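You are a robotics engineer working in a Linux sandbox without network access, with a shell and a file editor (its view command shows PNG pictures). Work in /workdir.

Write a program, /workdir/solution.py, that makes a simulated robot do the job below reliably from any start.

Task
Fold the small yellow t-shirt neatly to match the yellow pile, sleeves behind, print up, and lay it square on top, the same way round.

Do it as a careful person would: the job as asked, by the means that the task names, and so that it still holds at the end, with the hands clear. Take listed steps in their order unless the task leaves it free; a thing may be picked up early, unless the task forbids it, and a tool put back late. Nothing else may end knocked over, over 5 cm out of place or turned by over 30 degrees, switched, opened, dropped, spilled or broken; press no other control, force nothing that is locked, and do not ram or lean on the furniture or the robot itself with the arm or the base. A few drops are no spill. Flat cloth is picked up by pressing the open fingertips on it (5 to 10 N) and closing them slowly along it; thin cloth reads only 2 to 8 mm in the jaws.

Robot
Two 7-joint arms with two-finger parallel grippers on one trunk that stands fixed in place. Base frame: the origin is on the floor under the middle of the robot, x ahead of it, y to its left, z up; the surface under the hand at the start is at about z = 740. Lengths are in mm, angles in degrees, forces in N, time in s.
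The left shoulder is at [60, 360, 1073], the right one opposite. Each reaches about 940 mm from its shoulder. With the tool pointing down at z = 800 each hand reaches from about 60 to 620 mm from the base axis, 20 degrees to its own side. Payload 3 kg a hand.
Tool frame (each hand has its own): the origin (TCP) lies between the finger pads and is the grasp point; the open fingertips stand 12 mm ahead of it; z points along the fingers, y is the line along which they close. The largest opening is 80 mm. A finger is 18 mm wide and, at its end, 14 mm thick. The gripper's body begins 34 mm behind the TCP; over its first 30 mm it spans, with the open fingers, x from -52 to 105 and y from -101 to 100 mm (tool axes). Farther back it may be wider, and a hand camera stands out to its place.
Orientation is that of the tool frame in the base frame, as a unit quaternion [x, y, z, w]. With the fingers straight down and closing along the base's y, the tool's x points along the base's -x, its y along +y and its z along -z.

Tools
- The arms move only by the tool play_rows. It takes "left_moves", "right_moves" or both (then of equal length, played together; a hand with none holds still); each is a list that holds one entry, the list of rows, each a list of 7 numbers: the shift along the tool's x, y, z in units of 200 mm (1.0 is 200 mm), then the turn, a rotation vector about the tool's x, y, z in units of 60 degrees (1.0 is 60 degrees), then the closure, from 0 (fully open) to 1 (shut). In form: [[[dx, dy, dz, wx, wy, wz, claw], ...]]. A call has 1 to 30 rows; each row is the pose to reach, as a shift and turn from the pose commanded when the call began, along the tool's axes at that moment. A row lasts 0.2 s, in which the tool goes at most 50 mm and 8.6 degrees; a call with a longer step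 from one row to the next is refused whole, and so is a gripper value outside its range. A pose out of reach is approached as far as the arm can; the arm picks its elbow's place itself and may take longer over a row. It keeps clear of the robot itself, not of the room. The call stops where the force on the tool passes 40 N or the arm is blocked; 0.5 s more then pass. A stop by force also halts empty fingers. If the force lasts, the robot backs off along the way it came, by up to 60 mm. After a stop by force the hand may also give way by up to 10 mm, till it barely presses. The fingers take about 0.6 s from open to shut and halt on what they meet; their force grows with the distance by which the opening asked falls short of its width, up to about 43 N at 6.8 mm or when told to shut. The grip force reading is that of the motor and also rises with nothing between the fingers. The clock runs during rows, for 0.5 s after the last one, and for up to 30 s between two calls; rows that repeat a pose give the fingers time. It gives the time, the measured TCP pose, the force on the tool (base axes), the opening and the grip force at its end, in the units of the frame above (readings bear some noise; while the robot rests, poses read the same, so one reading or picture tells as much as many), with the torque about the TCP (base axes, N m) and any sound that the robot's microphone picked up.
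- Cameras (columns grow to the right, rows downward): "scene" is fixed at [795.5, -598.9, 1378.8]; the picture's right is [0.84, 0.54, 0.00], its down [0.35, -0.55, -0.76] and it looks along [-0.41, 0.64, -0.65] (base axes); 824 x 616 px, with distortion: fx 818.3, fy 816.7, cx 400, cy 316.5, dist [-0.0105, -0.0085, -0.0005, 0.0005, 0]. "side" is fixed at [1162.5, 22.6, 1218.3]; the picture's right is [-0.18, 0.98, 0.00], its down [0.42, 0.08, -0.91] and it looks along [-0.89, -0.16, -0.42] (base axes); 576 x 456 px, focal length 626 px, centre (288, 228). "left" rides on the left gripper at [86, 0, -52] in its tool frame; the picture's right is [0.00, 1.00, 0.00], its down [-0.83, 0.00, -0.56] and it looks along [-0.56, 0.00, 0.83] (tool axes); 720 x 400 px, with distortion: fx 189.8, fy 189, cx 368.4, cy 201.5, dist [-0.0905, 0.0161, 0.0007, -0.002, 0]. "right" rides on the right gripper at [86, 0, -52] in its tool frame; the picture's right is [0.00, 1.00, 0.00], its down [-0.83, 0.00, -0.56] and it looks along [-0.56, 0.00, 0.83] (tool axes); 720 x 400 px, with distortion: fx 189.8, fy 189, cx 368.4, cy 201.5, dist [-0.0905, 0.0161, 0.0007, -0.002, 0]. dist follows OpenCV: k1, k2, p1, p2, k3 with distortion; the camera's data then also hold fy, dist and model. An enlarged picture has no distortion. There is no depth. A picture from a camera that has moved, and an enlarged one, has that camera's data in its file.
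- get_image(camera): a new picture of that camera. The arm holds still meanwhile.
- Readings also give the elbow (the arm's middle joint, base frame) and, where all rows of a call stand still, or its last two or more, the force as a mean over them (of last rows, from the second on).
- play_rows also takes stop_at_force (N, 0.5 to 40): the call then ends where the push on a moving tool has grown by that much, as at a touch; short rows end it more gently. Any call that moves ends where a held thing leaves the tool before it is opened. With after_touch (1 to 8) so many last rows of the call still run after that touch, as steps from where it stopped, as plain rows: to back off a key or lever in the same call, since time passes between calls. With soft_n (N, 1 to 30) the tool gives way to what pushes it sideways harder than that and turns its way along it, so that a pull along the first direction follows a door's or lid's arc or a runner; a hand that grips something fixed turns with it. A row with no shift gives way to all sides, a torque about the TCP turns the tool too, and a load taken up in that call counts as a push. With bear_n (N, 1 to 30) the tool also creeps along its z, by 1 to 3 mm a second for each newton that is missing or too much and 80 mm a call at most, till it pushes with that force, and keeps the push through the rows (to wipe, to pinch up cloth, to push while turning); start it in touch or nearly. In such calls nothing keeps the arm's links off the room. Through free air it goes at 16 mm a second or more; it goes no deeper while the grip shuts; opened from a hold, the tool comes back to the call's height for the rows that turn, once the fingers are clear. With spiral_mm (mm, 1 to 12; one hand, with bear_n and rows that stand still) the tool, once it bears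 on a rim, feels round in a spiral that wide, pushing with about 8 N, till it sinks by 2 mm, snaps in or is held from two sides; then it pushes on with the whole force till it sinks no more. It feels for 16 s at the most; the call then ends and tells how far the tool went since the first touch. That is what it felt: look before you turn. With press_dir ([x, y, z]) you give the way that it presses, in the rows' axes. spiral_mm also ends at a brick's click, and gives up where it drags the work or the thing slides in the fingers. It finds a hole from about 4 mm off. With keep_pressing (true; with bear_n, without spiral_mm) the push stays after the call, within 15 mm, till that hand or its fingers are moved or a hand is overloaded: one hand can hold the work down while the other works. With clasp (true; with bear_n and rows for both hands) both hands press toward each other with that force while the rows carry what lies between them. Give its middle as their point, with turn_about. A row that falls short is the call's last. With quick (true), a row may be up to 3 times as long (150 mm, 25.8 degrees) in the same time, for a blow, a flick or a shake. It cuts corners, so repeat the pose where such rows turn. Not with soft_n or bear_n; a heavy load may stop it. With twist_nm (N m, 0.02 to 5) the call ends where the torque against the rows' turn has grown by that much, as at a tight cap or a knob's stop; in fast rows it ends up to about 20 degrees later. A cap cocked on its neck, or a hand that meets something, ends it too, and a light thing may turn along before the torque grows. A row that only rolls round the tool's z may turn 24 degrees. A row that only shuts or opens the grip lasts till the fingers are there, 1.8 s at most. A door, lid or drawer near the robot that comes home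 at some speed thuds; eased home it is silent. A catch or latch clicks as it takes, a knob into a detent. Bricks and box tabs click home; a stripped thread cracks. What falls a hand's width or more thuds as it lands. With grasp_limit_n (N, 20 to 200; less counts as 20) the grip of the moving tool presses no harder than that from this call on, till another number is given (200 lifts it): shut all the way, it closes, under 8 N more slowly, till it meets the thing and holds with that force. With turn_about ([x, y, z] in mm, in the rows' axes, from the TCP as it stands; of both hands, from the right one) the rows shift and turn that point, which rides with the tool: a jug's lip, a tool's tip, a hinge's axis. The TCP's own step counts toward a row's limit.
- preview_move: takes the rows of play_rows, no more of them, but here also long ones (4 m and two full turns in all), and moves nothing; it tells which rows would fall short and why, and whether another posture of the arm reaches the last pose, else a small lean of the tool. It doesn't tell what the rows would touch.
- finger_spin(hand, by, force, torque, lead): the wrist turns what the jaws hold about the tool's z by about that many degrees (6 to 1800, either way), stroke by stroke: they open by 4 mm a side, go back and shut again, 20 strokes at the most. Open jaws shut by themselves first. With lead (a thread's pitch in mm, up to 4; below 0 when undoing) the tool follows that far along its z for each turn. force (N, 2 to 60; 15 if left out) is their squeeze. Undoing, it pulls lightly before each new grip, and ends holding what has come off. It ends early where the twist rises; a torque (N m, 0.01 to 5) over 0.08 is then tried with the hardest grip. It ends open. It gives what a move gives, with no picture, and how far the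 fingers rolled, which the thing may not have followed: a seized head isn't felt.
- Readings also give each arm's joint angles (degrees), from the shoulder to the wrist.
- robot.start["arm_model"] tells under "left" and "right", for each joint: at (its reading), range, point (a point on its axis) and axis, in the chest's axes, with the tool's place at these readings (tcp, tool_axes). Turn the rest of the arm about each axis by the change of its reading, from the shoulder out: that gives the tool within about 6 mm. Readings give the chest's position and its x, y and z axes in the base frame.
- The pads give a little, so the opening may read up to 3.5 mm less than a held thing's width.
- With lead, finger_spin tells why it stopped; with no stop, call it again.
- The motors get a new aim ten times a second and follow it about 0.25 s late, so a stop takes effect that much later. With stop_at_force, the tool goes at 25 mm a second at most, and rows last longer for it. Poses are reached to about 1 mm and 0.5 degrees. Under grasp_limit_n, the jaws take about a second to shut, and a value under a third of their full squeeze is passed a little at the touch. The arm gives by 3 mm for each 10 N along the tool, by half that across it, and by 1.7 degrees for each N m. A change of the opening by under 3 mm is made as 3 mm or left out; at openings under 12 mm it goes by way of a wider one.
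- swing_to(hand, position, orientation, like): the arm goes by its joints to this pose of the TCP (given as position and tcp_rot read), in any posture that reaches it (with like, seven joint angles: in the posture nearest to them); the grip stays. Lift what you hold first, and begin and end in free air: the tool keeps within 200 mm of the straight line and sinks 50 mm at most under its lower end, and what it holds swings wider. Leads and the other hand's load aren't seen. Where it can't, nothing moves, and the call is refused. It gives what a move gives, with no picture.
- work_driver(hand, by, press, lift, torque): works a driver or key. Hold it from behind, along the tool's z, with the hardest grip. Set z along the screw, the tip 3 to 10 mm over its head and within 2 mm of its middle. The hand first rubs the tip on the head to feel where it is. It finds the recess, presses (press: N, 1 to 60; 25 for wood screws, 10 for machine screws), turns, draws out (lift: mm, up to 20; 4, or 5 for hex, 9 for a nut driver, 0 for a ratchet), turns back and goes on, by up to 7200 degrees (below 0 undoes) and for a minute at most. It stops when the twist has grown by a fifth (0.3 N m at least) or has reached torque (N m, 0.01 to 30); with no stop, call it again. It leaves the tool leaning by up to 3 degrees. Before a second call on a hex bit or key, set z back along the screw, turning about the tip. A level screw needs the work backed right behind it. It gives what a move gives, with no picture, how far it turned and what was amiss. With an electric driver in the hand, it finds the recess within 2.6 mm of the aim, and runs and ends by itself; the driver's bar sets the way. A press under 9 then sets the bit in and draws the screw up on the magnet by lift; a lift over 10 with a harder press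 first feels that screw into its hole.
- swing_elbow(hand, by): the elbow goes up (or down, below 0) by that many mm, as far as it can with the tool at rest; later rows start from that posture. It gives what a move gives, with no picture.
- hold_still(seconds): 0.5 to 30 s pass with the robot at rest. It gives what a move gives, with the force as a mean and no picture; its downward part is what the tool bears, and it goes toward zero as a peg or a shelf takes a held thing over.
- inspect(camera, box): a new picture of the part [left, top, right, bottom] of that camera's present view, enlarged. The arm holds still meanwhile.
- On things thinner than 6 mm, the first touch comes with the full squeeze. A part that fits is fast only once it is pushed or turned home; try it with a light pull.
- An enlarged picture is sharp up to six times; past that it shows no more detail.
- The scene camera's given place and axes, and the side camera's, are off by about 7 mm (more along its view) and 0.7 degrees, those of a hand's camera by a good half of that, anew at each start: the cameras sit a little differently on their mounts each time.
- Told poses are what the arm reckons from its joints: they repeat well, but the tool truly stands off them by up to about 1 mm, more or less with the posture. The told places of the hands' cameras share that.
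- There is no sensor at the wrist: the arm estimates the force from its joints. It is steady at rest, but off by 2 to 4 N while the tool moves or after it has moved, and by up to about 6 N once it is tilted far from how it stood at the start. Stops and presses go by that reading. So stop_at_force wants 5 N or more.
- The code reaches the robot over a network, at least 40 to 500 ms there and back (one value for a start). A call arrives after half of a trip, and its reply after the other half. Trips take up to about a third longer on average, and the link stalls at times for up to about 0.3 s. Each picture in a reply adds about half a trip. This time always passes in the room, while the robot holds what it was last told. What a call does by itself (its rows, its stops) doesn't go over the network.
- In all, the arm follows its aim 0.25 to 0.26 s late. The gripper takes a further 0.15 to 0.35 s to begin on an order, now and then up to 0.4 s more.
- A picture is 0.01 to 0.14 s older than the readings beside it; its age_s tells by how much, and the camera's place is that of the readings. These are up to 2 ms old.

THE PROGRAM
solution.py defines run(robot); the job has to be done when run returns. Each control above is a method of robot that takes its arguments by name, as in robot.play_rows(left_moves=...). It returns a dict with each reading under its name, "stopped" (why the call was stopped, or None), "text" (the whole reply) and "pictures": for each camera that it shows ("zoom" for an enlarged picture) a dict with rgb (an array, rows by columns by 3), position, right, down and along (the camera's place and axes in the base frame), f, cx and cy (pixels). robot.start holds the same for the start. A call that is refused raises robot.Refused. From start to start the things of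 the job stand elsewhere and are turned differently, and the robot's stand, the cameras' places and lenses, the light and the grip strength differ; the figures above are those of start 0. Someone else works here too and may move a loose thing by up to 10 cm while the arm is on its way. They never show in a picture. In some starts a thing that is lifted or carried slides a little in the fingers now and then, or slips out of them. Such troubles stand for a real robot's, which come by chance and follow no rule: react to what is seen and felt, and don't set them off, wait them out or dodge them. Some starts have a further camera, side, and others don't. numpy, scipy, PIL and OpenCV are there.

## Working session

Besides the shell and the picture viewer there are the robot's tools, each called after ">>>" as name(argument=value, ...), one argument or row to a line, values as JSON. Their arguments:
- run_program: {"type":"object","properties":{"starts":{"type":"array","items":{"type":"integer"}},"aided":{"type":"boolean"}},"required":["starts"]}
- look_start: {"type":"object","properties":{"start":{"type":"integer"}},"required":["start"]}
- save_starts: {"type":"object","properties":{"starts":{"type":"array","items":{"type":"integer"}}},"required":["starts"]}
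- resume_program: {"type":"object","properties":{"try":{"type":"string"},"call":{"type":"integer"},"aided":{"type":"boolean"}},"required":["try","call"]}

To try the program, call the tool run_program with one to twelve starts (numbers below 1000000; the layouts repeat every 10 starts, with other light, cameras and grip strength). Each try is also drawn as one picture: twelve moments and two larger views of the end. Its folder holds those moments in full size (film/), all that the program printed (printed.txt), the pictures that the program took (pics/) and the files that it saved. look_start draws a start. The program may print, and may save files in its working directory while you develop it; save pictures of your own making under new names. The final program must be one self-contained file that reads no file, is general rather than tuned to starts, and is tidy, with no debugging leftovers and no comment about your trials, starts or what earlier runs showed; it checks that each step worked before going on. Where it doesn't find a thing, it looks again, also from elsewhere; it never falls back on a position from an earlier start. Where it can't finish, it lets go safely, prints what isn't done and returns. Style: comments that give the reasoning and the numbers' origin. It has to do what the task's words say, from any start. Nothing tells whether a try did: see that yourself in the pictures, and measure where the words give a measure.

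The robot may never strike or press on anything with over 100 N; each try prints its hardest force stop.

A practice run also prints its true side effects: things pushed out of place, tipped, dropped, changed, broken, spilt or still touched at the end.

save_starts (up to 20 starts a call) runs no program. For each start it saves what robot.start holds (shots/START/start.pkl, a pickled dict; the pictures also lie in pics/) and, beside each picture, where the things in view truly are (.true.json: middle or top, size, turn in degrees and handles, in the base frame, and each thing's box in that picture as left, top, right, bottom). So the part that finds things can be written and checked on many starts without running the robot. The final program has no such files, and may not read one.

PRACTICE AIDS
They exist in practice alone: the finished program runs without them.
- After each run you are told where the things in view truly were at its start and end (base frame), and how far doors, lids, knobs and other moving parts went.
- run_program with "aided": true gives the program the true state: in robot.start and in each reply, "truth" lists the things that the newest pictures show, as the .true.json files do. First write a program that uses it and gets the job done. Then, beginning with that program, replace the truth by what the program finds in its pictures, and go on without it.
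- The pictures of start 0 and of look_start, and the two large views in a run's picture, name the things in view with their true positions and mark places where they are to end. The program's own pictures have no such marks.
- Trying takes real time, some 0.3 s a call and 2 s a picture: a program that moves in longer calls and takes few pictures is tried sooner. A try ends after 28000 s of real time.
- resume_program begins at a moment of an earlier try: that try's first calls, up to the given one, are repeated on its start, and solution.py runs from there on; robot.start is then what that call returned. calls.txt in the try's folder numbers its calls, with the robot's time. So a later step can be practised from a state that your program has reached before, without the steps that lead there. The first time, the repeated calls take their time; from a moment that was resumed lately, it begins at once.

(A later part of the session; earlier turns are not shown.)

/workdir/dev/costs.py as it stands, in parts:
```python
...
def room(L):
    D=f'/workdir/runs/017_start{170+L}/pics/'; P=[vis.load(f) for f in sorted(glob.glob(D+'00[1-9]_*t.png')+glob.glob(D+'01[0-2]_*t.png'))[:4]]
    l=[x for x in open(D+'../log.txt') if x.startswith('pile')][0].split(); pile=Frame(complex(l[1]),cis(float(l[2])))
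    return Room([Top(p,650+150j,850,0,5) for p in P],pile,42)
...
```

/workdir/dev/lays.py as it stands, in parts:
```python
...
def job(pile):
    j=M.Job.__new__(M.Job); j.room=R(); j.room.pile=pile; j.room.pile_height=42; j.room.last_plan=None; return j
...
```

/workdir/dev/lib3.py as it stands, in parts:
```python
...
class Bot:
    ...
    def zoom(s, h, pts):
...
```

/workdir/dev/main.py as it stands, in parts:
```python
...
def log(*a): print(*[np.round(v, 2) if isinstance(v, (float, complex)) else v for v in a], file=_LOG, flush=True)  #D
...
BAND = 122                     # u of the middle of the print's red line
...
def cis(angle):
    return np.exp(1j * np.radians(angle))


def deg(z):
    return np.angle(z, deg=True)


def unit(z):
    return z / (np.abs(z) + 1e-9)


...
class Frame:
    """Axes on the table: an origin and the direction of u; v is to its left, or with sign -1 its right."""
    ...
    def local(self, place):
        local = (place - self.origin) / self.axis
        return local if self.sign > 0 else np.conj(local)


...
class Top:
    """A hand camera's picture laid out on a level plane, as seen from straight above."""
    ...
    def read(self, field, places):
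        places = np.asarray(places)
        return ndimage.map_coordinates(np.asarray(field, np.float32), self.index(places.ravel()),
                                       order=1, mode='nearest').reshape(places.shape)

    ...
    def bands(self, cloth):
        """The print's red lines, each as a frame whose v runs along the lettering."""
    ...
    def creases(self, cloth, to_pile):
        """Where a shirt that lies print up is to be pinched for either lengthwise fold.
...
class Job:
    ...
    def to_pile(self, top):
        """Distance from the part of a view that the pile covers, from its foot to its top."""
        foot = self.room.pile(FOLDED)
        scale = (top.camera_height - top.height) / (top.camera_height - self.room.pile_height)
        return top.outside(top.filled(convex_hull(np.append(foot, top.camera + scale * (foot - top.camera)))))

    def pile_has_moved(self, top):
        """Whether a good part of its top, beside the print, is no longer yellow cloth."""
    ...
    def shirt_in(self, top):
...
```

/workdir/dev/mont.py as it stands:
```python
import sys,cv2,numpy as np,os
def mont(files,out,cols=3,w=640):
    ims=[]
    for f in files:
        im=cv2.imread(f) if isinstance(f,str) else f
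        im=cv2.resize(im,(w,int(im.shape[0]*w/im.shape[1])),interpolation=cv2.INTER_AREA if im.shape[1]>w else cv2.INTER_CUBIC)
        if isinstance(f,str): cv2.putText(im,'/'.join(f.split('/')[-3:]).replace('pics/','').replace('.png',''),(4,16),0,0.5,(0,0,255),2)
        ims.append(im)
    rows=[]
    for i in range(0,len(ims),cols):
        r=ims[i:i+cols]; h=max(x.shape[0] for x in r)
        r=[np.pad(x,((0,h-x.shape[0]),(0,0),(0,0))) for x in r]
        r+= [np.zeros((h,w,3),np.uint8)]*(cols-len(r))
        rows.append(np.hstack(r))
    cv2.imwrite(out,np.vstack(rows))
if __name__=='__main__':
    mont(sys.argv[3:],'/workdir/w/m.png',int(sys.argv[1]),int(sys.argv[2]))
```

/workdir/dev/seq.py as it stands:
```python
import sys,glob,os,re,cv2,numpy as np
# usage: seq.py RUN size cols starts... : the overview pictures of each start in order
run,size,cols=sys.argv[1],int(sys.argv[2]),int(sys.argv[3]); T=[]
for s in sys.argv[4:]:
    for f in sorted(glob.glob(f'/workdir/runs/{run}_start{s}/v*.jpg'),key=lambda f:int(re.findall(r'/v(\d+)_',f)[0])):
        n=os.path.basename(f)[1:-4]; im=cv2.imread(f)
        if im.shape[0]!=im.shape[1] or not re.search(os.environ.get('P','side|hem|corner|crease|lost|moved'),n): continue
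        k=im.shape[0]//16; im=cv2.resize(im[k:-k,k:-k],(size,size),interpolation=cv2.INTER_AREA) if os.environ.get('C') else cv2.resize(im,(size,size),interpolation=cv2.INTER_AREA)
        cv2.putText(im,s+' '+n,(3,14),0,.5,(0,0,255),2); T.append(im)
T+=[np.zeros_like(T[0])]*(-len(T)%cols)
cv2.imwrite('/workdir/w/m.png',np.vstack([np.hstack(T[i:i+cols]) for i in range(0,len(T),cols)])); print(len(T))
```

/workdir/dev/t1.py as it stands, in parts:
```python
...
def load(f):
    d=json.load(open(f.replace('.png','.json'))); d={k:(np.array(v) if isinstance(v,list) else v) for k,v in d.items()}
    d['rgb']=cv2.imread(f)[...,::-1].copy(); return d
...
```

View /workdir/w/m.png

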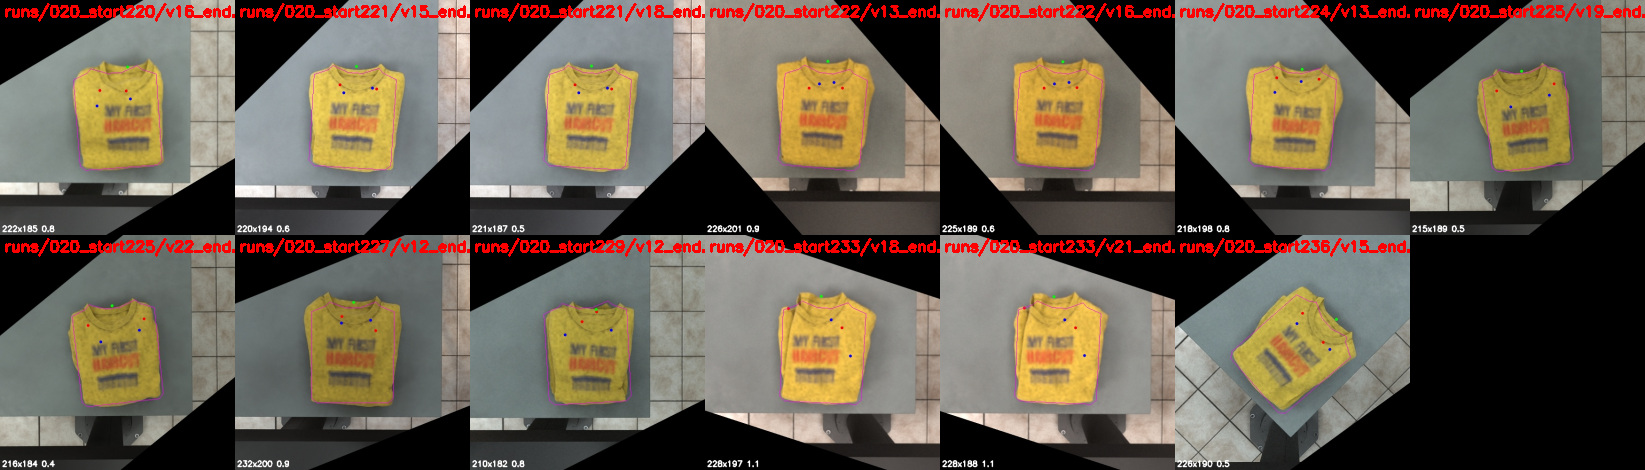

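```bash
cd /workdir; grep -B14 -A3 -m1 'MISHAP' runs/020_start228/log.txt | cut -c1-330; echo; grep -A16 '^END' runs/020_start236/log.txt | cut -c1-260; echo; grep -A32 '^STRIP' runs/020_start223/log.txt | cut -c1-260
```

```text
  t=198.6 (7 rows) R [ 318. -728. 1071.] y-55 w43.7 F[1, 0, 0] j3 -1 e-1 L [ 644.   99. 1110.] y-24 w80.0 F[0, 1, -1] j3 -2 e-1
   truth {'top_z': 766.0, 'own_corners': [[545.0, 287.0, 742.0], [489.0, 254.0, 742.0], [732.0, 40.0, 741.0], [666.0, -31.0, 745.0]], 'lies_open': 0.49, 'neck': [757.0, -76.0, 742.0]}
STRIP (4.25+15.77j) 2.82 slant 3.45 ends [ -5.5 414.3] sides [[-87.0, -88.0, -91.0, -92.0, -94.0, -95.0], [60.0, 66.0, 65.0, 66.0, 71.0, 76.0]] excess [-5.  2.  5.  8. 16. 22.] flaws [0.8 0.3 0.8 0.4 0.3 0.1]
  t=202.0 (6 rows) R [ 318. -728. 1071.] y-55 w43.7 F[1, 0, 0] j3 -1 e-1 L [ 401.  -24. 1066.] y-48 w80.0 F[1, 1, -2] j3 11 e4
   truth {'top_z': 766.0, 'own_corners': [[545.0, 287.0, 742.0], [489.0, 254.0, 742.0], [732.0, 40.0, 741.0], [666.0, -31.0, 745.0]], 'lies_open': 0.49, 'neck': [757.0, -76.0, 742.0]}
pile (355.65+26.91j) -177.01 1.93 42
waist cost 1.15
  t=207.1 swing left [686.6, 136.1, 890.0] [15.2, 38.3, 2.0, 88.3, 11.5, 65.0, -139.4] None
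  t=209.4 (1 rows) L [684. 136. 890.] y-151 w50.0 F[1, -1, -2] j3 2 e18 R [ 318. -728. 1071.] y-55 w43.7 F[1, 0, 0] j3 -1 e-1
  SWING REFUSED it found no way there; nothing moved
  t=215.9 (30 rows) L [685. 134. 890.] y-151 w50.0 F[2, 1, -2] j3 2 e18 R [573.  64. 893.] y29 w49.8 F[2, 0, 0] j3 35 e-87
   MISS left 133.0 [ 685.7+135.8j   17.   +0.j  -150.6  +0.j   -13.9  -7.8j   50.   +0.j ]
   MISS right 137.65 [579. +75.7j  16.2 +0.j   29.4 +0.j    7.2 +4.j   50.  +0.j ]
   TEXT ['right hand out of reach, approached as far as the arm can: row 23 (row 23: the arm would meet the other arm; short by 11.0 mm and 1.0 degrees)', "left joints allow a turn about the tool's z of: [100.0, -10.0]", "right joints allow a turn about the tool's z of: [140.0, -260.0]"]
MISHAP the left arm fell short
  t=218.8 (7 rows) R [ 539.  -95. 1186.] y29 w80.0 F[1, -1, 0] j3 45 e-33 L [685. 136. 890.] y-151 w50.0 F[-1, -1, -3] j3 2 e18
  t=223.1 swing left [546.9, 372.0, 1185.2] [2.4, -2.0, -3.6, 101.6, -0.2, 97.4, 0.0] None
  t=224.7 (1 rows) R [ 539.  -95. 1186.] y29 w80.0 F[0, 0, -1] j3 45 e-33 L [ 547.  372. 1185.] y1 w80.0 F[1, 1, -2] j3 -4 e0

END [-119.9  106.5] [-101.2   89. ] size 226.0 190.0 band (9+1j) flaws [0.4 0.5 0.2 0.4 0.4 0.4 0. ] top 820.0
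  SWING REFUSED it found no way there; nothing moved
   room -47.15 24 26
   room -47.15 24 26
   room -47.15 24 26
MISHAP the arms would meet
  t=275.0 (10 rows) R [ 538.  -96. 1185.] y29 w79.4 F[1, 2, 1] j3 -3 e1 L [ 546.  372. 1184.] y1 w80.0 F[0, -2, 1] j3 26 e-5
  t=276.8 (4 rows) R [ 675. -158. 1211.] y18 w79.4 F[2, 1, 0] j3 -7 e6 L [ 704.  368. 1203.] y1 w80.0 F[0, -2, 1] j3 30 e32
survey [15.6  7.4 59.4 14.8]
  t=281.7 (12 rows) L [ 319.  728. 1070.] y55 w80.0 F[0, -1, 1] j3 1 e-2 R [ 542.  -24. 1065.] y35 w79.4 F[1, 0, -1] j3 1 e-1
   truth {'top_z': 820.0, 'own_corners': [[561.0, -75.0, 784.0], [499.0, -119.0, 785.0], [539.0, -63.0, 798.0], [484.0, -133.0, 799.0]], 'lies_open': 0.28, 'neck': [548.0, -147.0, 780.0]}
pile (489.22-67.15j) 131.56 11.43 42
  t=284.4 (3 rows) L [ 318.  728. 1070.] y55 w80.0 F[0, -1, 0] j3 1 e-1 R [ 530.  -15. 1185.] y36 w79.4 F[4, 1, -1] j3 3 e-2
   truth {'top_z': 820.0, 'own_corners': [[561.0, -75.0, 784.0], [499.0, -119.0, 785.0], [539.0, -63.0, 798.0], [484.0, -133.0, 799.0]], 'lies_open': 0.28, 'neck': [548.0, -147.0, 780.0]}
  t=287.1 (7 rows) L [ 318.  729. 1070.] y55 w80.0 F[0, -1, 0] j3 1 e-0 R [502. -84. 891.] y36 w59.5 F[3, 0, 0] j3 2 e-2
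  felt 63.4 stopped in row 16 (right hand): the force on the tool changed by as much as was asked; the commanded pose now lies on the row's line, as far along as the tool got [2.4, 1.6, 3.2]
  t=294.4 (1 rows) R [502. -84. 804.] y36 w12.7 F[3, 2, 5] j3 -0 e1

STRIP (22.31-11.72j) 3.0 slant 4.16 ends [  7.4 418. ] sides [[-61.0, -70.0, -69.0, -67.0, -63.0, -53.0], [85.0, 86.0, 83.0, 78.0, 88.0, 94.0]] excess [-5.  4.  1. -5.  2. -2.] flaws [0.2 0.3 0.6 0.5 0.4 1.4]
REDO 1 [ 9.5 19.6]
REDO 0 [-11.8 -21.5]
REDO 1 [ 9.5 19.6]
REDO 0 [-11.8 -21.5]
  t=423.6 (5 rows) R [ 318. -729. 1070.] y-55 w44.0 F[-1, 0, -1] j3 -0 e-1 L [ 482.  210. 1067.] y-20 w79.9 F[2, -1, 0] j3 15 e-9
   truth {'top_z': 776.0, 'own_corners': [[616.0, 333.0, 759.0], [583.0, 337.0, 742.0], [793.0, 96.0, 743.0], [664.0, 12.0, 751.0]], 'lies_open': 0.43, 'neck': [736.0, -15.0, 719.0]}
pile (420+231.06j) 175.67 2.75 42
waist cost 69.22
  t=428.1 swing left [710.8, 188.5, 889.7] [3.0, 42.3, 12.7, 82.2, -0.1, 70.1, -147.5] None
  t=429.4 (1 rows) L [710. 188. 891.] y-161 w50.0 F[1, 0, 0] j3 13 e38 R [ 317. -729. 1070.] y-55 w44.0 F[0, -1, 1] j3 -0 e0
  SWING REFUSED it found no way there; nothing moved
   room -21.5 29 35
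   room -43.81 35 43
   room -22.46 39 43
MISHAP the arms would meet
  t=433.7 swing left [318.0, 729.2, 1070.2] [-53.8, -16.6, -1.2, 136.8, -0.3, 59.6, 0.0] None
```

```bash
cd /workdir; P='neck|hem|corner|crease|strip|end|moved|sleeves' python3 dev/seq.py 020 200 9 225 226 223 233
```

```text
45
```

View /workdir/w/m.png

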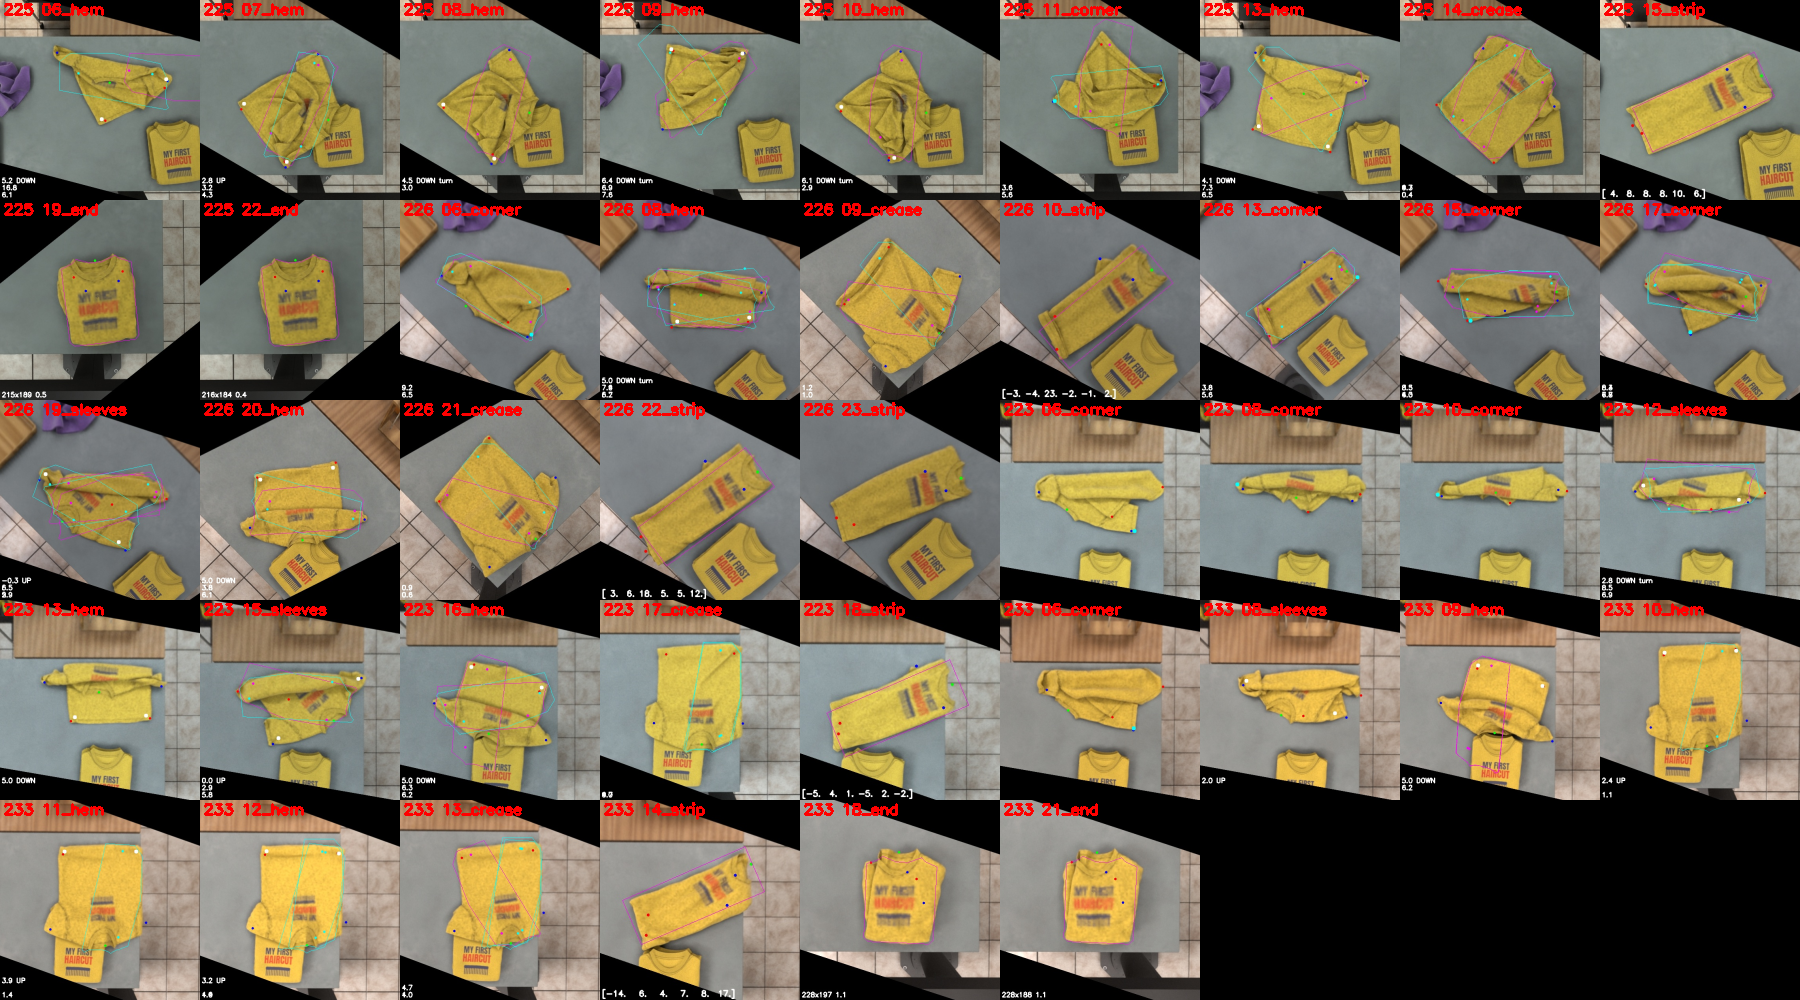

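```bash
cd /workdir; python3 dev/mont.py 4 430 runs/020_start226/v09* runs/020_start226/v10* runs/020_start226/v2[23]* runs/020_start223/v1[78]* runs/020_start233/v1[34]*; grep -hE '^(STRIP|REDO|CREASE|  page|waist|lay drape)' runs/020_start226/log.txt runs/020_start233/log.txt | grep -vE 'CREASE.*flaws \[[^]]*([2-9]\.|[0-9][0-9]\.)' | cut -c1-250; grep -hE '^(CREASE|  page|lay drape)' runs/020_start223/log.txt | tail -4
```

```text
CREASE 1 shift 0j flaws [0.4 1.  1.2 0.  0.  0.  0.8 1.1] band 93.0 level False
CREASE -1 shift 0j flaws [1.  0.4 0.1 0.5 0.  0.  0.1 0.2] band 93.0 level False
  page right -1 0.97 1.11 4.88
lay drape 4.88 right (558-50j) 126.0 1 start v -259.0 end -208.0 span 310.84
STRIP (4.12-14.94j) 3.66 slant 3.7 ends [  2.2 400.8] sides [[-53.0, -55.0, -54.0, -53.0, -50.0, -41.0], [96.0, 93.0, 120.0, 95.0, 98.0, 109.0]] excess [-3. -4. 23. -2. -1.  2.] flaws [ 0.9  0.2  1.5  0.4 -0.   0.3]
REDO 0 [-22.7 -33.3]
REDO 1 [19.3 35.3]
REDO 0 [-22.7 -33.3]
REDO 1 [19.3 35.3]
CREASE 1 shift 0j flaws [0.5 0.8 0.7 0.2 0.  0.  0.7 0.9] band 98.0 level False
CREASE -1 shift 0j flaws [0.6 0.5 0.1 0.1 0.  0.  0.1 0.3] band 98.0 level False
  page right -1 0.62 1.3 6.14
lay drape 6.14 right (552-38j) 124.0 1 start v -259.0 end -208.0 span 328.16
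STRIP (1.87-19.54j) 2.36 slant 5.42 ends [ -5.6 420. ] sides [[-62.0, -63.0, -63.0, -62.0, -60.0, -62.0], [93.0, 95.0, 106.0, 93.0, 95.0, 99.0]] excess [ 3.  6. 18.  5.  5. 12.] flaws [ 0.7 -0.2  1.1  0.6  0.4  0.4]
REDO 0 [-13.7 -12.5]
  page right 1 0 2.99 15.34
lay drape 15.34 right (798+94j) 114.0 -1 start v -259.0 end -208.0 span 332.0
CREASE -1 shift 0j flaws [1.1 0.5 0.4 0.2 0.  0.  0.3 0.6] band 93.0 level False
CREASE -1 shift 0j flaws [1.4 0.4 0.1 0.1 0.  0.  0.1 0.6] band 93.0 level False
CREASE -1 shift 0j flaws [1.4 0.5 0.2 0.1 0.  0.  0.3 0.7] band 90.0 level False
CREASE -1 shift 0j flaws [1.  0.4 0.4 0.3 0.  0.  0.4 0.7] band 94.0 level False
  page right -1 1.02 2.81 13.84
lay drape 13.84 right (546+94j) 110.0 1 start v -259.0 end -208.0 span 321.72
STRIP (21.27+32.01j) 3.41 slant -8.28 ends [  0.8 399. ] sides [[-81.0, -104.0, -103.0, -104.0, -101.0, -103.0], [57.0, 54.0, 53.0, 53.0, 56.0, 62.0]] excess [-14.   6.   4.   7.   8.  17.] flaws [ 0.6  0.9  1.3  0.9 -0.1  0.1]
REDO 1 [-20.2 -11.8]
REDO 0 [12.8 28.7]
REDO 1 [-20.2 -11.8]
REDO 0 [12.8 28.7]
waist cost 1.08
CREASE -1 shift -0j flaws [0.8 0.1 0.2 0.3 0.  0.  0.1 4. ] band 102.0 level False
CREASE -1 shift 0j flaws [0.7 0.2 0.2 0.2 0.  0.  0.2 0.3] band 91.0 level False
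  page right -1 0.74 2.12 10.95
lay drape 10.95 right (546+94j) 110.0 1 start v -259.0 end -208.0 span 324.91
```

View /workdir/w/m.png

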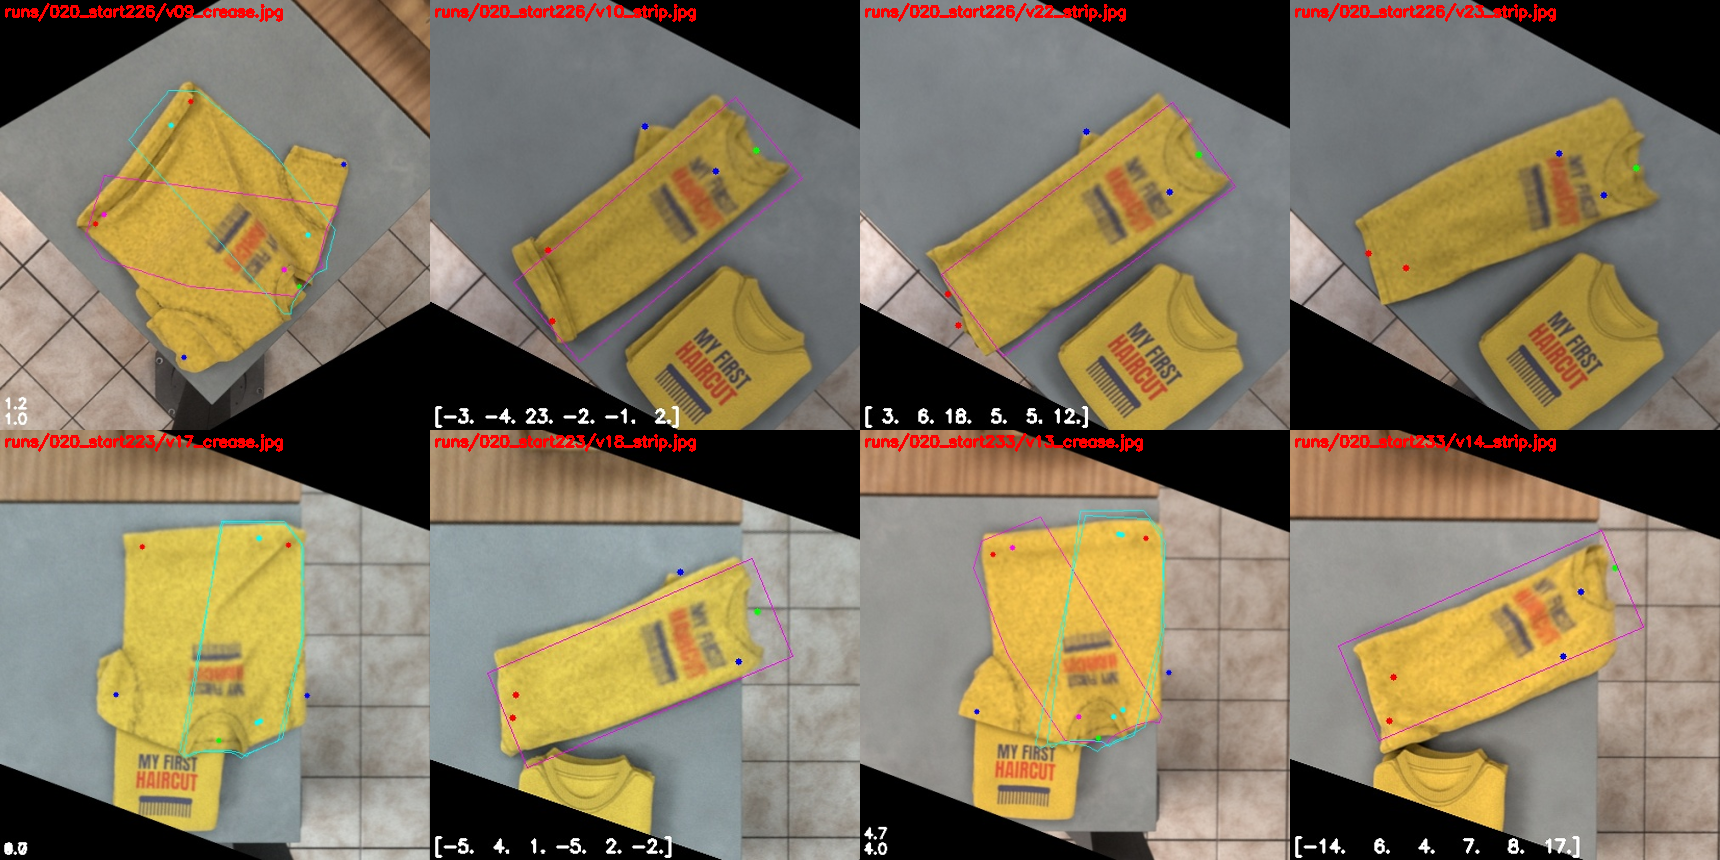

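```bash
cd /workdir; sed -i 's/^if __name__.*/if __name__=="__main__":/' dev/lays.py; grep -h "^CREASES" dev/main_v*.py; ls dev/main_v*; cat > /tmp/c.py <<'E'
import sys; sys.path.insert(0,'/workdir/dev')
from lays import *
out=[]
for d in sorted(sum([glob.glob(f'/workdir/runs/{r}_*') for r in ('017','018','019','020')],[])):
    L=open(d+'/log.txt').read().split('\n')
    calls=[l.split() for l in open(d+'/calls.txt')]; ins=[float(c[1]) for c in calls if len(c)>3 and c[3]=='inspect']
    Z=sorted(glob.glob(d+'/pics/*zoom.png')); t=0; pile=None; cur=None; pins=None
    for i,l in enumerate(L):
        m=re.match(r'  t=([\d.]+)',l)
        if m:
            t=float(m[1]); q=re.findall(r'[LR] \[ *(-?\d+)\. +(-?\d+)\. +(\d+)\.\] y\S+ w([\d.]+)',l)
            if cur and 'grips' not in cur and len(q)==2 and all(float(x[2])<762 and float(x[3])>30 for x in q): cur['grips']=np.array([complex(float(x[0]),float(x[1])) for x in q])
        if l.startswith('pile'): w=l.split(); pile=(complex(w[1]),cis(float(w[2]))) if float(w[3])<9 else pile
        if l.startswith('   truth'):
            T=ast.literal_eval(l[9:]); k=int(np.argmin([abs(x-t-.3) for x in ins])); last=(Z[k] if k<len(Z) else None,T,t)
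        if l.startswith('  page') and not redo: cur=dict(name=d.split('start')[1]+'-%d'%t,f=last[0],T=last[1],pile=pile,run=d[-12:-9])
        if l.startswith('REDO'): redo=True; cur=None
        if l.startswith('CREASE'): redo=False
        if l.startswith('MISHAP'): cur=None
        if l.startswith('STRIP') and cur and 'grips' in cur:
            cur['sides']=np.array(ast.literal_eval(re.search(r'sides (\[\[.*\]\])',l)[1])); cur['slant']=float(re.search(r'slant (\S+)',l)[1]); out.append(cur); cur=None
pickle.dump(out,open('drapes.pkl','wb')); print(len(out))
E
python3 /tmp/c.py; cat > /tmp/d.py <<'E'
import sys; sys.path.insert(0,'/workdir/dev')
from lays import *
for s in pickle.load(open('drapes.pkl','rb')):
    j=job(Frame(*s['pile'])); T=s['T']; neck=complex(*T['neck'][:2]); mid=(neck+np.mean([complex(*c[:2]) for c in T['own_corners'][:2]]))/2
    t=Top(vis.load(s['f']),mid,380,4,1.5); c=j.shirt_in(t); tp=j.to_pile(t); g=s['grips']; g=g[np.argsort(abs(g-neck))]
    cr=t.creases(c,tp); 
    if not cr: print(s['name'],'none'); continue
    e=min(cr,key=lambda e:abs(e.places-g).sum()); F=e.frame
    b=min(t.bands(c|(tp<25)),key=lambda b:abs(b.origin-F(BAND)))
    H=lambda p:np.interp(t.read(tp,p),[-10,45],[42,0])
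    ctr=b.origin+(t.camera-b.origin)*H(b.origin)/t.camera_height; sh=F.local(ctr)-BAND
    sl=F.sign*deg((b.axis/F.axis)**2)/2
    drop=float(max(H(F(50)),H(ctr))-H(g[0])); gv=F.local(g[0]).imag; nv=F.local(neck).imag
    print('%-8s grip %3.0f shift %4.0f%+4.0fj slant %5.1f drop %3.0f neck v %4.0f z %2.0f | got %3.0f other %4.0f slant %5.1f | err fit %4.0f print %4.0f'%(s['name'],gv,sh.real,sh.imag,sl,drop,nv,T['neck'][2]-740,s['sides'][1,:2].mean(),s['sides'][0,:2].mean(),s['slant'],s['sides'][1,:2].mean()-gv,s['sides'][1,:2].mean()-gv+sh.imag))
E
python3 /tmp/d.py
```

```text
CREASES = np.array([50 + 85j, 382 + 78j])
CREASES = np.array([50 + 85j, 382 + 78j])
CREASES = np.array([50 + 85j, 382 + 78j])
CREASES = np.array([50 + 85j, 382 + 78j])
CREASES = np.array([50 + 85j, 382 + 78j])
CREASES = np.array([50 + 79j, 382 + 73j])
CREASES = np.array([50 + 76j, 382 + 74j])
dev/main_v1.py
dev/main_v2.py
dev/main_v3.py
dev/main_v4.py
dev/main_v5.py
dev/main_v6.py
dev/main_v6a.py
dev/main_v7.py
dev/main_v8.py
32
171-187  grip  86 shift   -0  -0j slant  -2.7 drop   0 neck v   18 z 14 | got  70 other  -90 slant   3.0 | err fit  -16 print  -16
172-128  grip  82 shift   -4  -2j slant  -1.3 drop   0 neck v   -0 z  2 | got  87 other  -62 slant   2.0 | err fit    5 print    3
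174-187  grip  87 shift  -16  -2j slant  -0.2 drop   0 neck v  -13 z  2 | got  91 other  -70 slant   0.1 | err fit    4 print    3
177-132  grip  81 shift   -7  -8j slant   0.2 drop   0 neck v   -3 z 10 | got  92 other  -76 slant   2.1 | err fit   11 print    2
181-210  grip  90 shift   -1  +2j slant   3.4 drop   0 neck v    3 z  9 | got  91 other  -75 slant   0.6 | err fit    1 print    3
190-296  grip  89 shift  -15  +7j slant   5.6 drop   0 neck v   -2 z  2 | got  74 other  -84 slant   7.2 | err fit  -14 print   -7
194-373  grip  77 shift   -1 -12j slant   2.2 drop   0 neck v  -16 z  2 | got 100 other  -67 slant   3.7 | err fit   22 print   10
195-116  grip  73 shift  -14 -17j slant  -0.6 drop   0 neck v  -10 z  2 | got  90 other  -82 slant  -0.5 | err fit   17 print   -1
197-159  grip  80 shift   -4  -6j slant   1.2 drop   0 neck v  -11 z  2 | got  88 other  -88 slant   1.2 | err fit    7 print    2
198-225  grip  78 shift   -8 -11j slant  -1.1 drop   0 neck v  -10 z  2 | got  84 other  -84 slant  -2.7 | err fit    6 print   -5
199-140  grip  80 shift   -1  -7j slant   0.2 drop   0 neck v   -6 z  2 | got  86 other  -68 slant   3.5 | err fit    5 print   -1
200-175  grip  78 shift  -19  +1j slant  -3.5 drop   0 neck v    0 z  2 | got  74 other  -90 slant  -1.7 | err fit   -4 print   -3
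205-183  grip  76 shift    6  -7j slant  -0.8 drop   0 neck v    4 z  2 | got  85 other  -68 slant   0.6 | err fit    9 print    2
206-232  grip  85 shift  -18  +8j slant   2.9 drop   0 neck v    2 z  2 | got  95 other  -70 slant   0.4 | err fit   10 print   18
207-145  grip  77 shift  -11  -7j slant   0.2 drop   0 neck v   -0 z  3 | got  84 other  -70 slant  -2.5 | err fit    7 print    0
207-406  grip  77 shift   -2  -2j slant   1.0 drop   0 neck v  -22 z  2 | got  84 other  -68 slant   2.7 | err fit    7 print    5
208-200  grip  81 shift   -6  +2j slant  -3.0 drop  42 neck v   -7 z  2 | got  88 other  -73 slant  -0.8 | err fit    7 print    9
209-137  grip  74 shift    9 -10j slant  -0.3 drop   0 neck v   -2 z  2 | got  82 other  -77 slant   1.1 | err fit    7 print   -3
209-403  grip  78 shift    0  +2j slant   2.6 drop   0 neck v   -4 z  2 | got  86 other  -70 slant   3.2 | err fit    7 print    9
220-226  grip  77 shift   -7  -2j slant  -0.2 drop   0 neck v   14 z 18 | got  70 other  -86 slant   2.5 | err fit   -6 print   -8
221-140  grip  71 shift  -11  -9j slant  -2.4 drop   0 neck v   -5 z  3 | got  72 other  -86 slant  -1.5 | err fit    1 print   -8
222-164  grip  81 shift   11  +8j slant   0.6 drop   0 neck v   -4 z  2 | got  86 other  -74 slant   2.5 | err fit    5 print   12
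223-379  grip  83 shift   12  +9j slant  -6.0 drop  42 neck v   18 z 44 | got  86 other  -66 slant   4.2 | err fit    3 print   12
224-161  grip  77 shift   -2  -0j slant   1.7 drop  42 neck v  -22 z  3 | got  92 other  -68 slant   3.5 | err fit   15 print   15
225-343  grip  77 shift    3  +5j slant  -2.8 drop   0 neck v   -0 z  2 | got  76 other  -82 slant  -1.3 | err fit   -1 print    4
226-150  grip  79 shift    3  -9j slant  -2.6 drop  42 neck v   -3 z 33 | got  94 other  -54 slant   3.7 | err fit   16 print    7
226-404  grip  74 shift    5 -13j slant   1.8 drop  42 neck v  -22 z 17 | got  94 other  -62 slant   5.4 | err fit   20 print    7
227-146  grip  77 shift   -7  -1j slant   2.4 drop   0 neck v    7 z  2 | got  74 other  -83 slant   1.3 | err fit   -2 print   -3
228-168  grip  81 shift    1 +17j slant  -5.1 drop  30 neck v   12 z  2 | got  63 other  -88 slant   3.5 | err fit  -18 print   -1
229-109  grip  74 shift   -2  -7j slant   1.6 drop   0 neck v   -7 z  2 | got  90 other  -70 slant   2.4 | err fit   17 print   10
233-288  grip  82 shift   21 +34j slant -11.3 drop  42 neck v   58 z 22 | got  56 other  -92 slant  -8.3 | err fit  -26 print    8
236-194  grip  77 shift    1  +2j slant  -7.0 drop  36 neck v   -5 z  3 | got  78 other  -79 slant  -1.7 | err fit    1 print    3
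```

```bash
cd /workdir; grep -c 'SWING REFUSED' runs/01[89]_*/log.txt runs/020_*/log.txt | grep -v ':0' | sed 's/runs.//; s/.log.txt//' | tr '\n' ' '; echo; grep -h -B2 'SWING REFUSED' runs/01[89]_*/log.txt runs/020_*/log.txt | grep -v '^--' | cut -c1-130 | head -24; cat > /tmp/d.py <<'E'
import sys; sys.path.insert(0,'/workdir/dev')
from lays import *
S=[]
for d in sorted(glob.glob('/workdir/runs/020_*')+glob.glob('/workdir/runs/019_*')):
    L=open(d+'/log.txt').read().split('\n')
    calls=[l.split() for l in open(d+'/calls.txt')]; ins=[float(c[1]) for c in calls if len(c)>3 and c[3]=='inspect']
    Z=sorted(glob.glob(d+'/pics/*zoom.png')); t=0; r=[]
    for i,l in enumerate(L):
        m=re.match(r'  t=([\d.]+)',l)
        if m: t=float(m[1])
        if l.startswith('   truth') and (L[i+1].startswith('STRIP') or 'print is not' in L[i+1]):
            T=ast.literal_eval(l[9:]); k=int(np.argmin([abs(x-t-.3) for x in ins])); neck=complex(*T['neck'][:2]); hem=np.mean([complex(*c[:2]) for c in T['own_corners'][:2]])
            top=Top(vis.load(Z[k]),neck+122*unit(hem-neck),70,10,1.5); red=top.redness; y=np.median(red[top.yellow])
            r.append('%d: base %.3f p95 %.3f area>.14 %d, rel %d'%(t,y,np.percentile(red,95),(red>.14).sum()*2.25,(red>y+.07).sum()*2.25))
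    if r: print(d[-3:],r[:1]+r[-1:])
E
python3 /tmp/d.py; python3 dev/mont.py 2 500 runs/020_start221/v*moved* runs/020_start221/v0[2]*
```

```text
018_start198:1 018_start199:1 019_start205:1 019_start206:1 019_start207:1 019_start208:1 020_start221:1 020_start223:1 020_start228:5 020_start236:2 
  t=409.2 (1 rows) R [478. 234. 768.] y115 w4.2 F[-1, 2, 0] j3 -0 e1
  t=411.4 (4 rows) R [478. 233. 890.] y115 w70.0 F[-1, 1, 2] j3 1 e-1
  SWING REFUSED it found no way there; nothing moved
  t=183.7 swing right [573.7, 107.5, 889.5] [38.9, 35.4, 1.0, 96.8, 21.2, 44.5, -86.6] None
  t=185.9 (1 rows) R [573. 109. 890.] y111 w49.6 F[0, 0, 0] j3 1 e-13 L [ 321.  730. 1070.] y55 w80.0 F[1, -1, 1] j3 -22 e37
  SWING REFUSED it found no way there; nothing moved
  t=233.2 swing right [586.8, 120.9, 889.7] [46.1, 35.4, -3.1, 99.3, -13.1, 32.8, 43.5] None
  t=234.7 (1 rows) R [588. 122. 890.] y10 w49.8 F[-2, 0, 0] j3 -3 e11 L [ 317.  728. 1071.] y55 w77.9 F[0, 0, -1] j3 -29 e54
  SWING REFUSED it found no way there; nothing moved
  t=275.3 swing right [627.6, 90.3, 889.5] [38.1, 41.3, 0.6, 85.4, -1.8, 50.7, 22.1] None
  t=276.8 (1 rows) R [628.  91. 891.] y18 w49.8 F[1, 0, -1] j3 1 e-0 L [ 318.  730. 1069.] y55 w79.9 F[2, 0, -1] j3 -8 e14
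  SWING REFUSED it found no way there; nothing moved
  t=184.8 swing right [517.8, -39.9, 889.8] [60.3, 16.7, -24.5, 130.9, 17.9, 26.8, -23.0] None
  t=187.0 (1 rows) R [518. -38. 890.] y45 w49.4 F[2, -1, 0] j3 -24 e39 L [ 320.  730. 1068.] y55 w78.5 F[2, 1, 3] j3 -51 e112
  SWING REFUSED it found no way there; nothing moved
  t=240.6 swing left [698.9, 125.2, 889.5] [9.7, 41.5, 10.0, 83.6, 5.4, 66.3, -136.2] None
  t=242.1 (1 rows) L [698. 124. 891.] y-151 w49.9 F[1, 0, 0] j3 10 e35 R [ 319. -729. 1070.] y-55 w44.2 F[0, 0, 0] j3 -1 e-2
  SWING REFUSED it found no way there; nothing moved
   truth {'top_z': 825.0, 'own_corners': [[454.0, -15.0, 790.0], [445.0, -93.0, 784.0], [437.0, -23.0, 796.0], [447.0, -84.0, 799.
END [-110.4  110.1] [-91.6 102.3] size 220.0 194.0 band (14+3j) flaws [0.  0.5 0.1 0.5 0.6 0.2 0.2] top 825.0
  SWING REFUSED it found no way there; nothing moved
  t=428.1 swing left [710.8, 188.5, 889.7] [3.0, 42.3, 12.7, 82.2, -0.1, 70.1, -147.5] None
  t=429.4 (1 rows) L [710. 188. 891.] y-161 w50.0 F[1, 0, 0] j3 13 e38 R [ 317. -729. 1070.] y-55 w44.0 F[0, -1, 1] j3 -0 e0
  SWING REFUSED it found no way there; nothing moved
200 ['206: base 0.056 p95 0.203 area>.14 2468, rel 2670', '206: base 0.056 p95 0.203 area>.14 2468, rel 2670']
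205 ['219: base 0.053 p95 0.202 area>.14 2409, rel 2659', '219: base 0.053 p95 0.202 area>.14 2409, rel 2659']
206 ['266: base 0.056 p95 0.205 area>.14 2373, rel 2558', '266: base 0.056 p95 0.205 area>.14 2373, rel 2558']
207 ['175: base 0.066 p95 0.214 area>.14 2457, rel 2529', '447: base 0.067 p95 0.214 area>.14 2434, rel 2484']
208 ['233: base 0.069 p95 0.223 area>.14 2727, rel 2751', '233: base 0.069 p95 0.223 area>.14 2727, rel 2751']
209 ['167: base 0.058 p95 0.210 area>.14 2526, rel 2691', '442: base 0.058 p95 0.210 area>.14 2517, rel 2702']
220 ['256: base 0.056 p95 0.200 area>.14 2346, rel 2544', '256: base 0.056 p95 0.200 area>.14 2346, rel 2544']
221 ['181: base 0.054 p95 0.198 area>.14 2301, rel 2513', '181: base 0.054 p95 0.198 area>.14 2301, rel 2513']
222 ['199: base 0.100 p95 0.247 area>.14 3024, rel 2551', '199: base 0.100 p95 0.247 area>.14 3024, rel 2551']
223 ['421: base 0.044 p95 0.188 area>.14 2270, rel 2697', '421: base 0.044 p95 0.188 area>.14 2270, rel 2697']
224 ['191: base 0.067 p95 0.219 area>.14 2625, rel 2668', '191: base 0.067 p95 0.219 area>.14 2625, rel 2668']
225 ['373: base 0.054 p95 0.205 area>.14 2385, rel 2592', '373: base 0.054 p95 0.205 area>.14 2385, rel 2592']
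226 ['184: base 0.071 p95 0.221 area>.14 2677, rel 2666', '464: base 0.071 p95 0.218 area>.14 2630, rel 2619']
227 ['187: base 0.055 p95 0.205 area>.14 2400, rel 2621', '187: base 0.055 p95 0.205 area>.14 2400, rel 2621']
228 ['198: base 0.085 p95 0.235 area>.14 2767, rel 2551', '405: base 0.085 p95 0.231 area>.14 2623, rel 2423']
229 ['147: base 0.066 p95 0.217 area>.14 2598, rel 2641', '147: base 0.066 p95 0.217 area>.14 2598, rel 2641']
233 ['323: base 0.087 p95 0.224 area>.14 2560, rel 2317', '323: base 0.087 p95 0.224 area>.14 2560, rel 2317']
236 ['225: base 0.054 p95 0.202 area>.14 2380, rel 2592', '225: base 0.054 p95 0.202 area>.14 2380, rel 2592']
```

View /workdir/w/m.png

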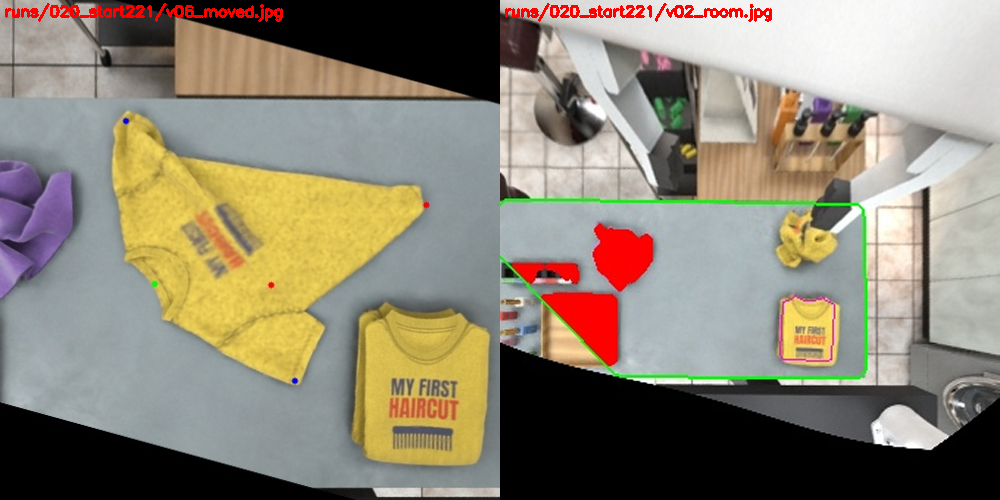

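```bash
cd /workdir; grep -E '^(pile|survey)' runs/020_start221/log.txt; cat > /tmp/d.py <<'E'
import sys; sys.path.insert(0,'/workdir/dev')
from lays import *
d='/workdir/runs/020_start221'; calls=[l.split() for l in open(d+'/calls.txt')]; ins=[float(c[1]) for c in calls if len(c)>3 and c[3]=='inspect']; Z=sorted(glob.glob(d+'/pics/*zoom.png'))
k=int(np.argmin([abs(x-76.5) for x in ins])); w=[l.split() for l in open(d+'/log.txt') if l.startswith('pile')][0]
j=job(Frame(complex(w[1]),cis(float(w[2])))); top=Top(vis.load(Z[k]),500+50j,380,4,1.5); print(j.pile_has_moved(top),j._miss,w)
rise=(37-4)/(top.camera_height-4); local=j.room.pile.local(top.places+rise*(top.camera-top.places))
plain=(abs(local.real)<96)&(abs(local.imag)<79.5)&((abs(local.imag)>64)|(local.real<-45))&top.seen
top.draw[plain&~ndimage.binary_fill_holes(top.yellow)]=(255,0,0); top.draw[plain&ndimage.binary_fill_holes(top.yellow)]//=2; cv2.imwrite('m.png',top.draw[...,::-1])
E
python3 /tmp/d.py
```

```text
survey [ 5.2  5.5 71.3 80.3]
pile (384.38-42.41j) 176.49 2.52 42
survey [ 7.5  5.4 30.8  inf]
pile (384.73-41.93j) 176.24 2.54 42
pile (384.41-41.83j) 176.47 2.36 42
True 1581.75 ['pile', '(384.38-42.41j)', '176.49', '2.52', '42']
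```

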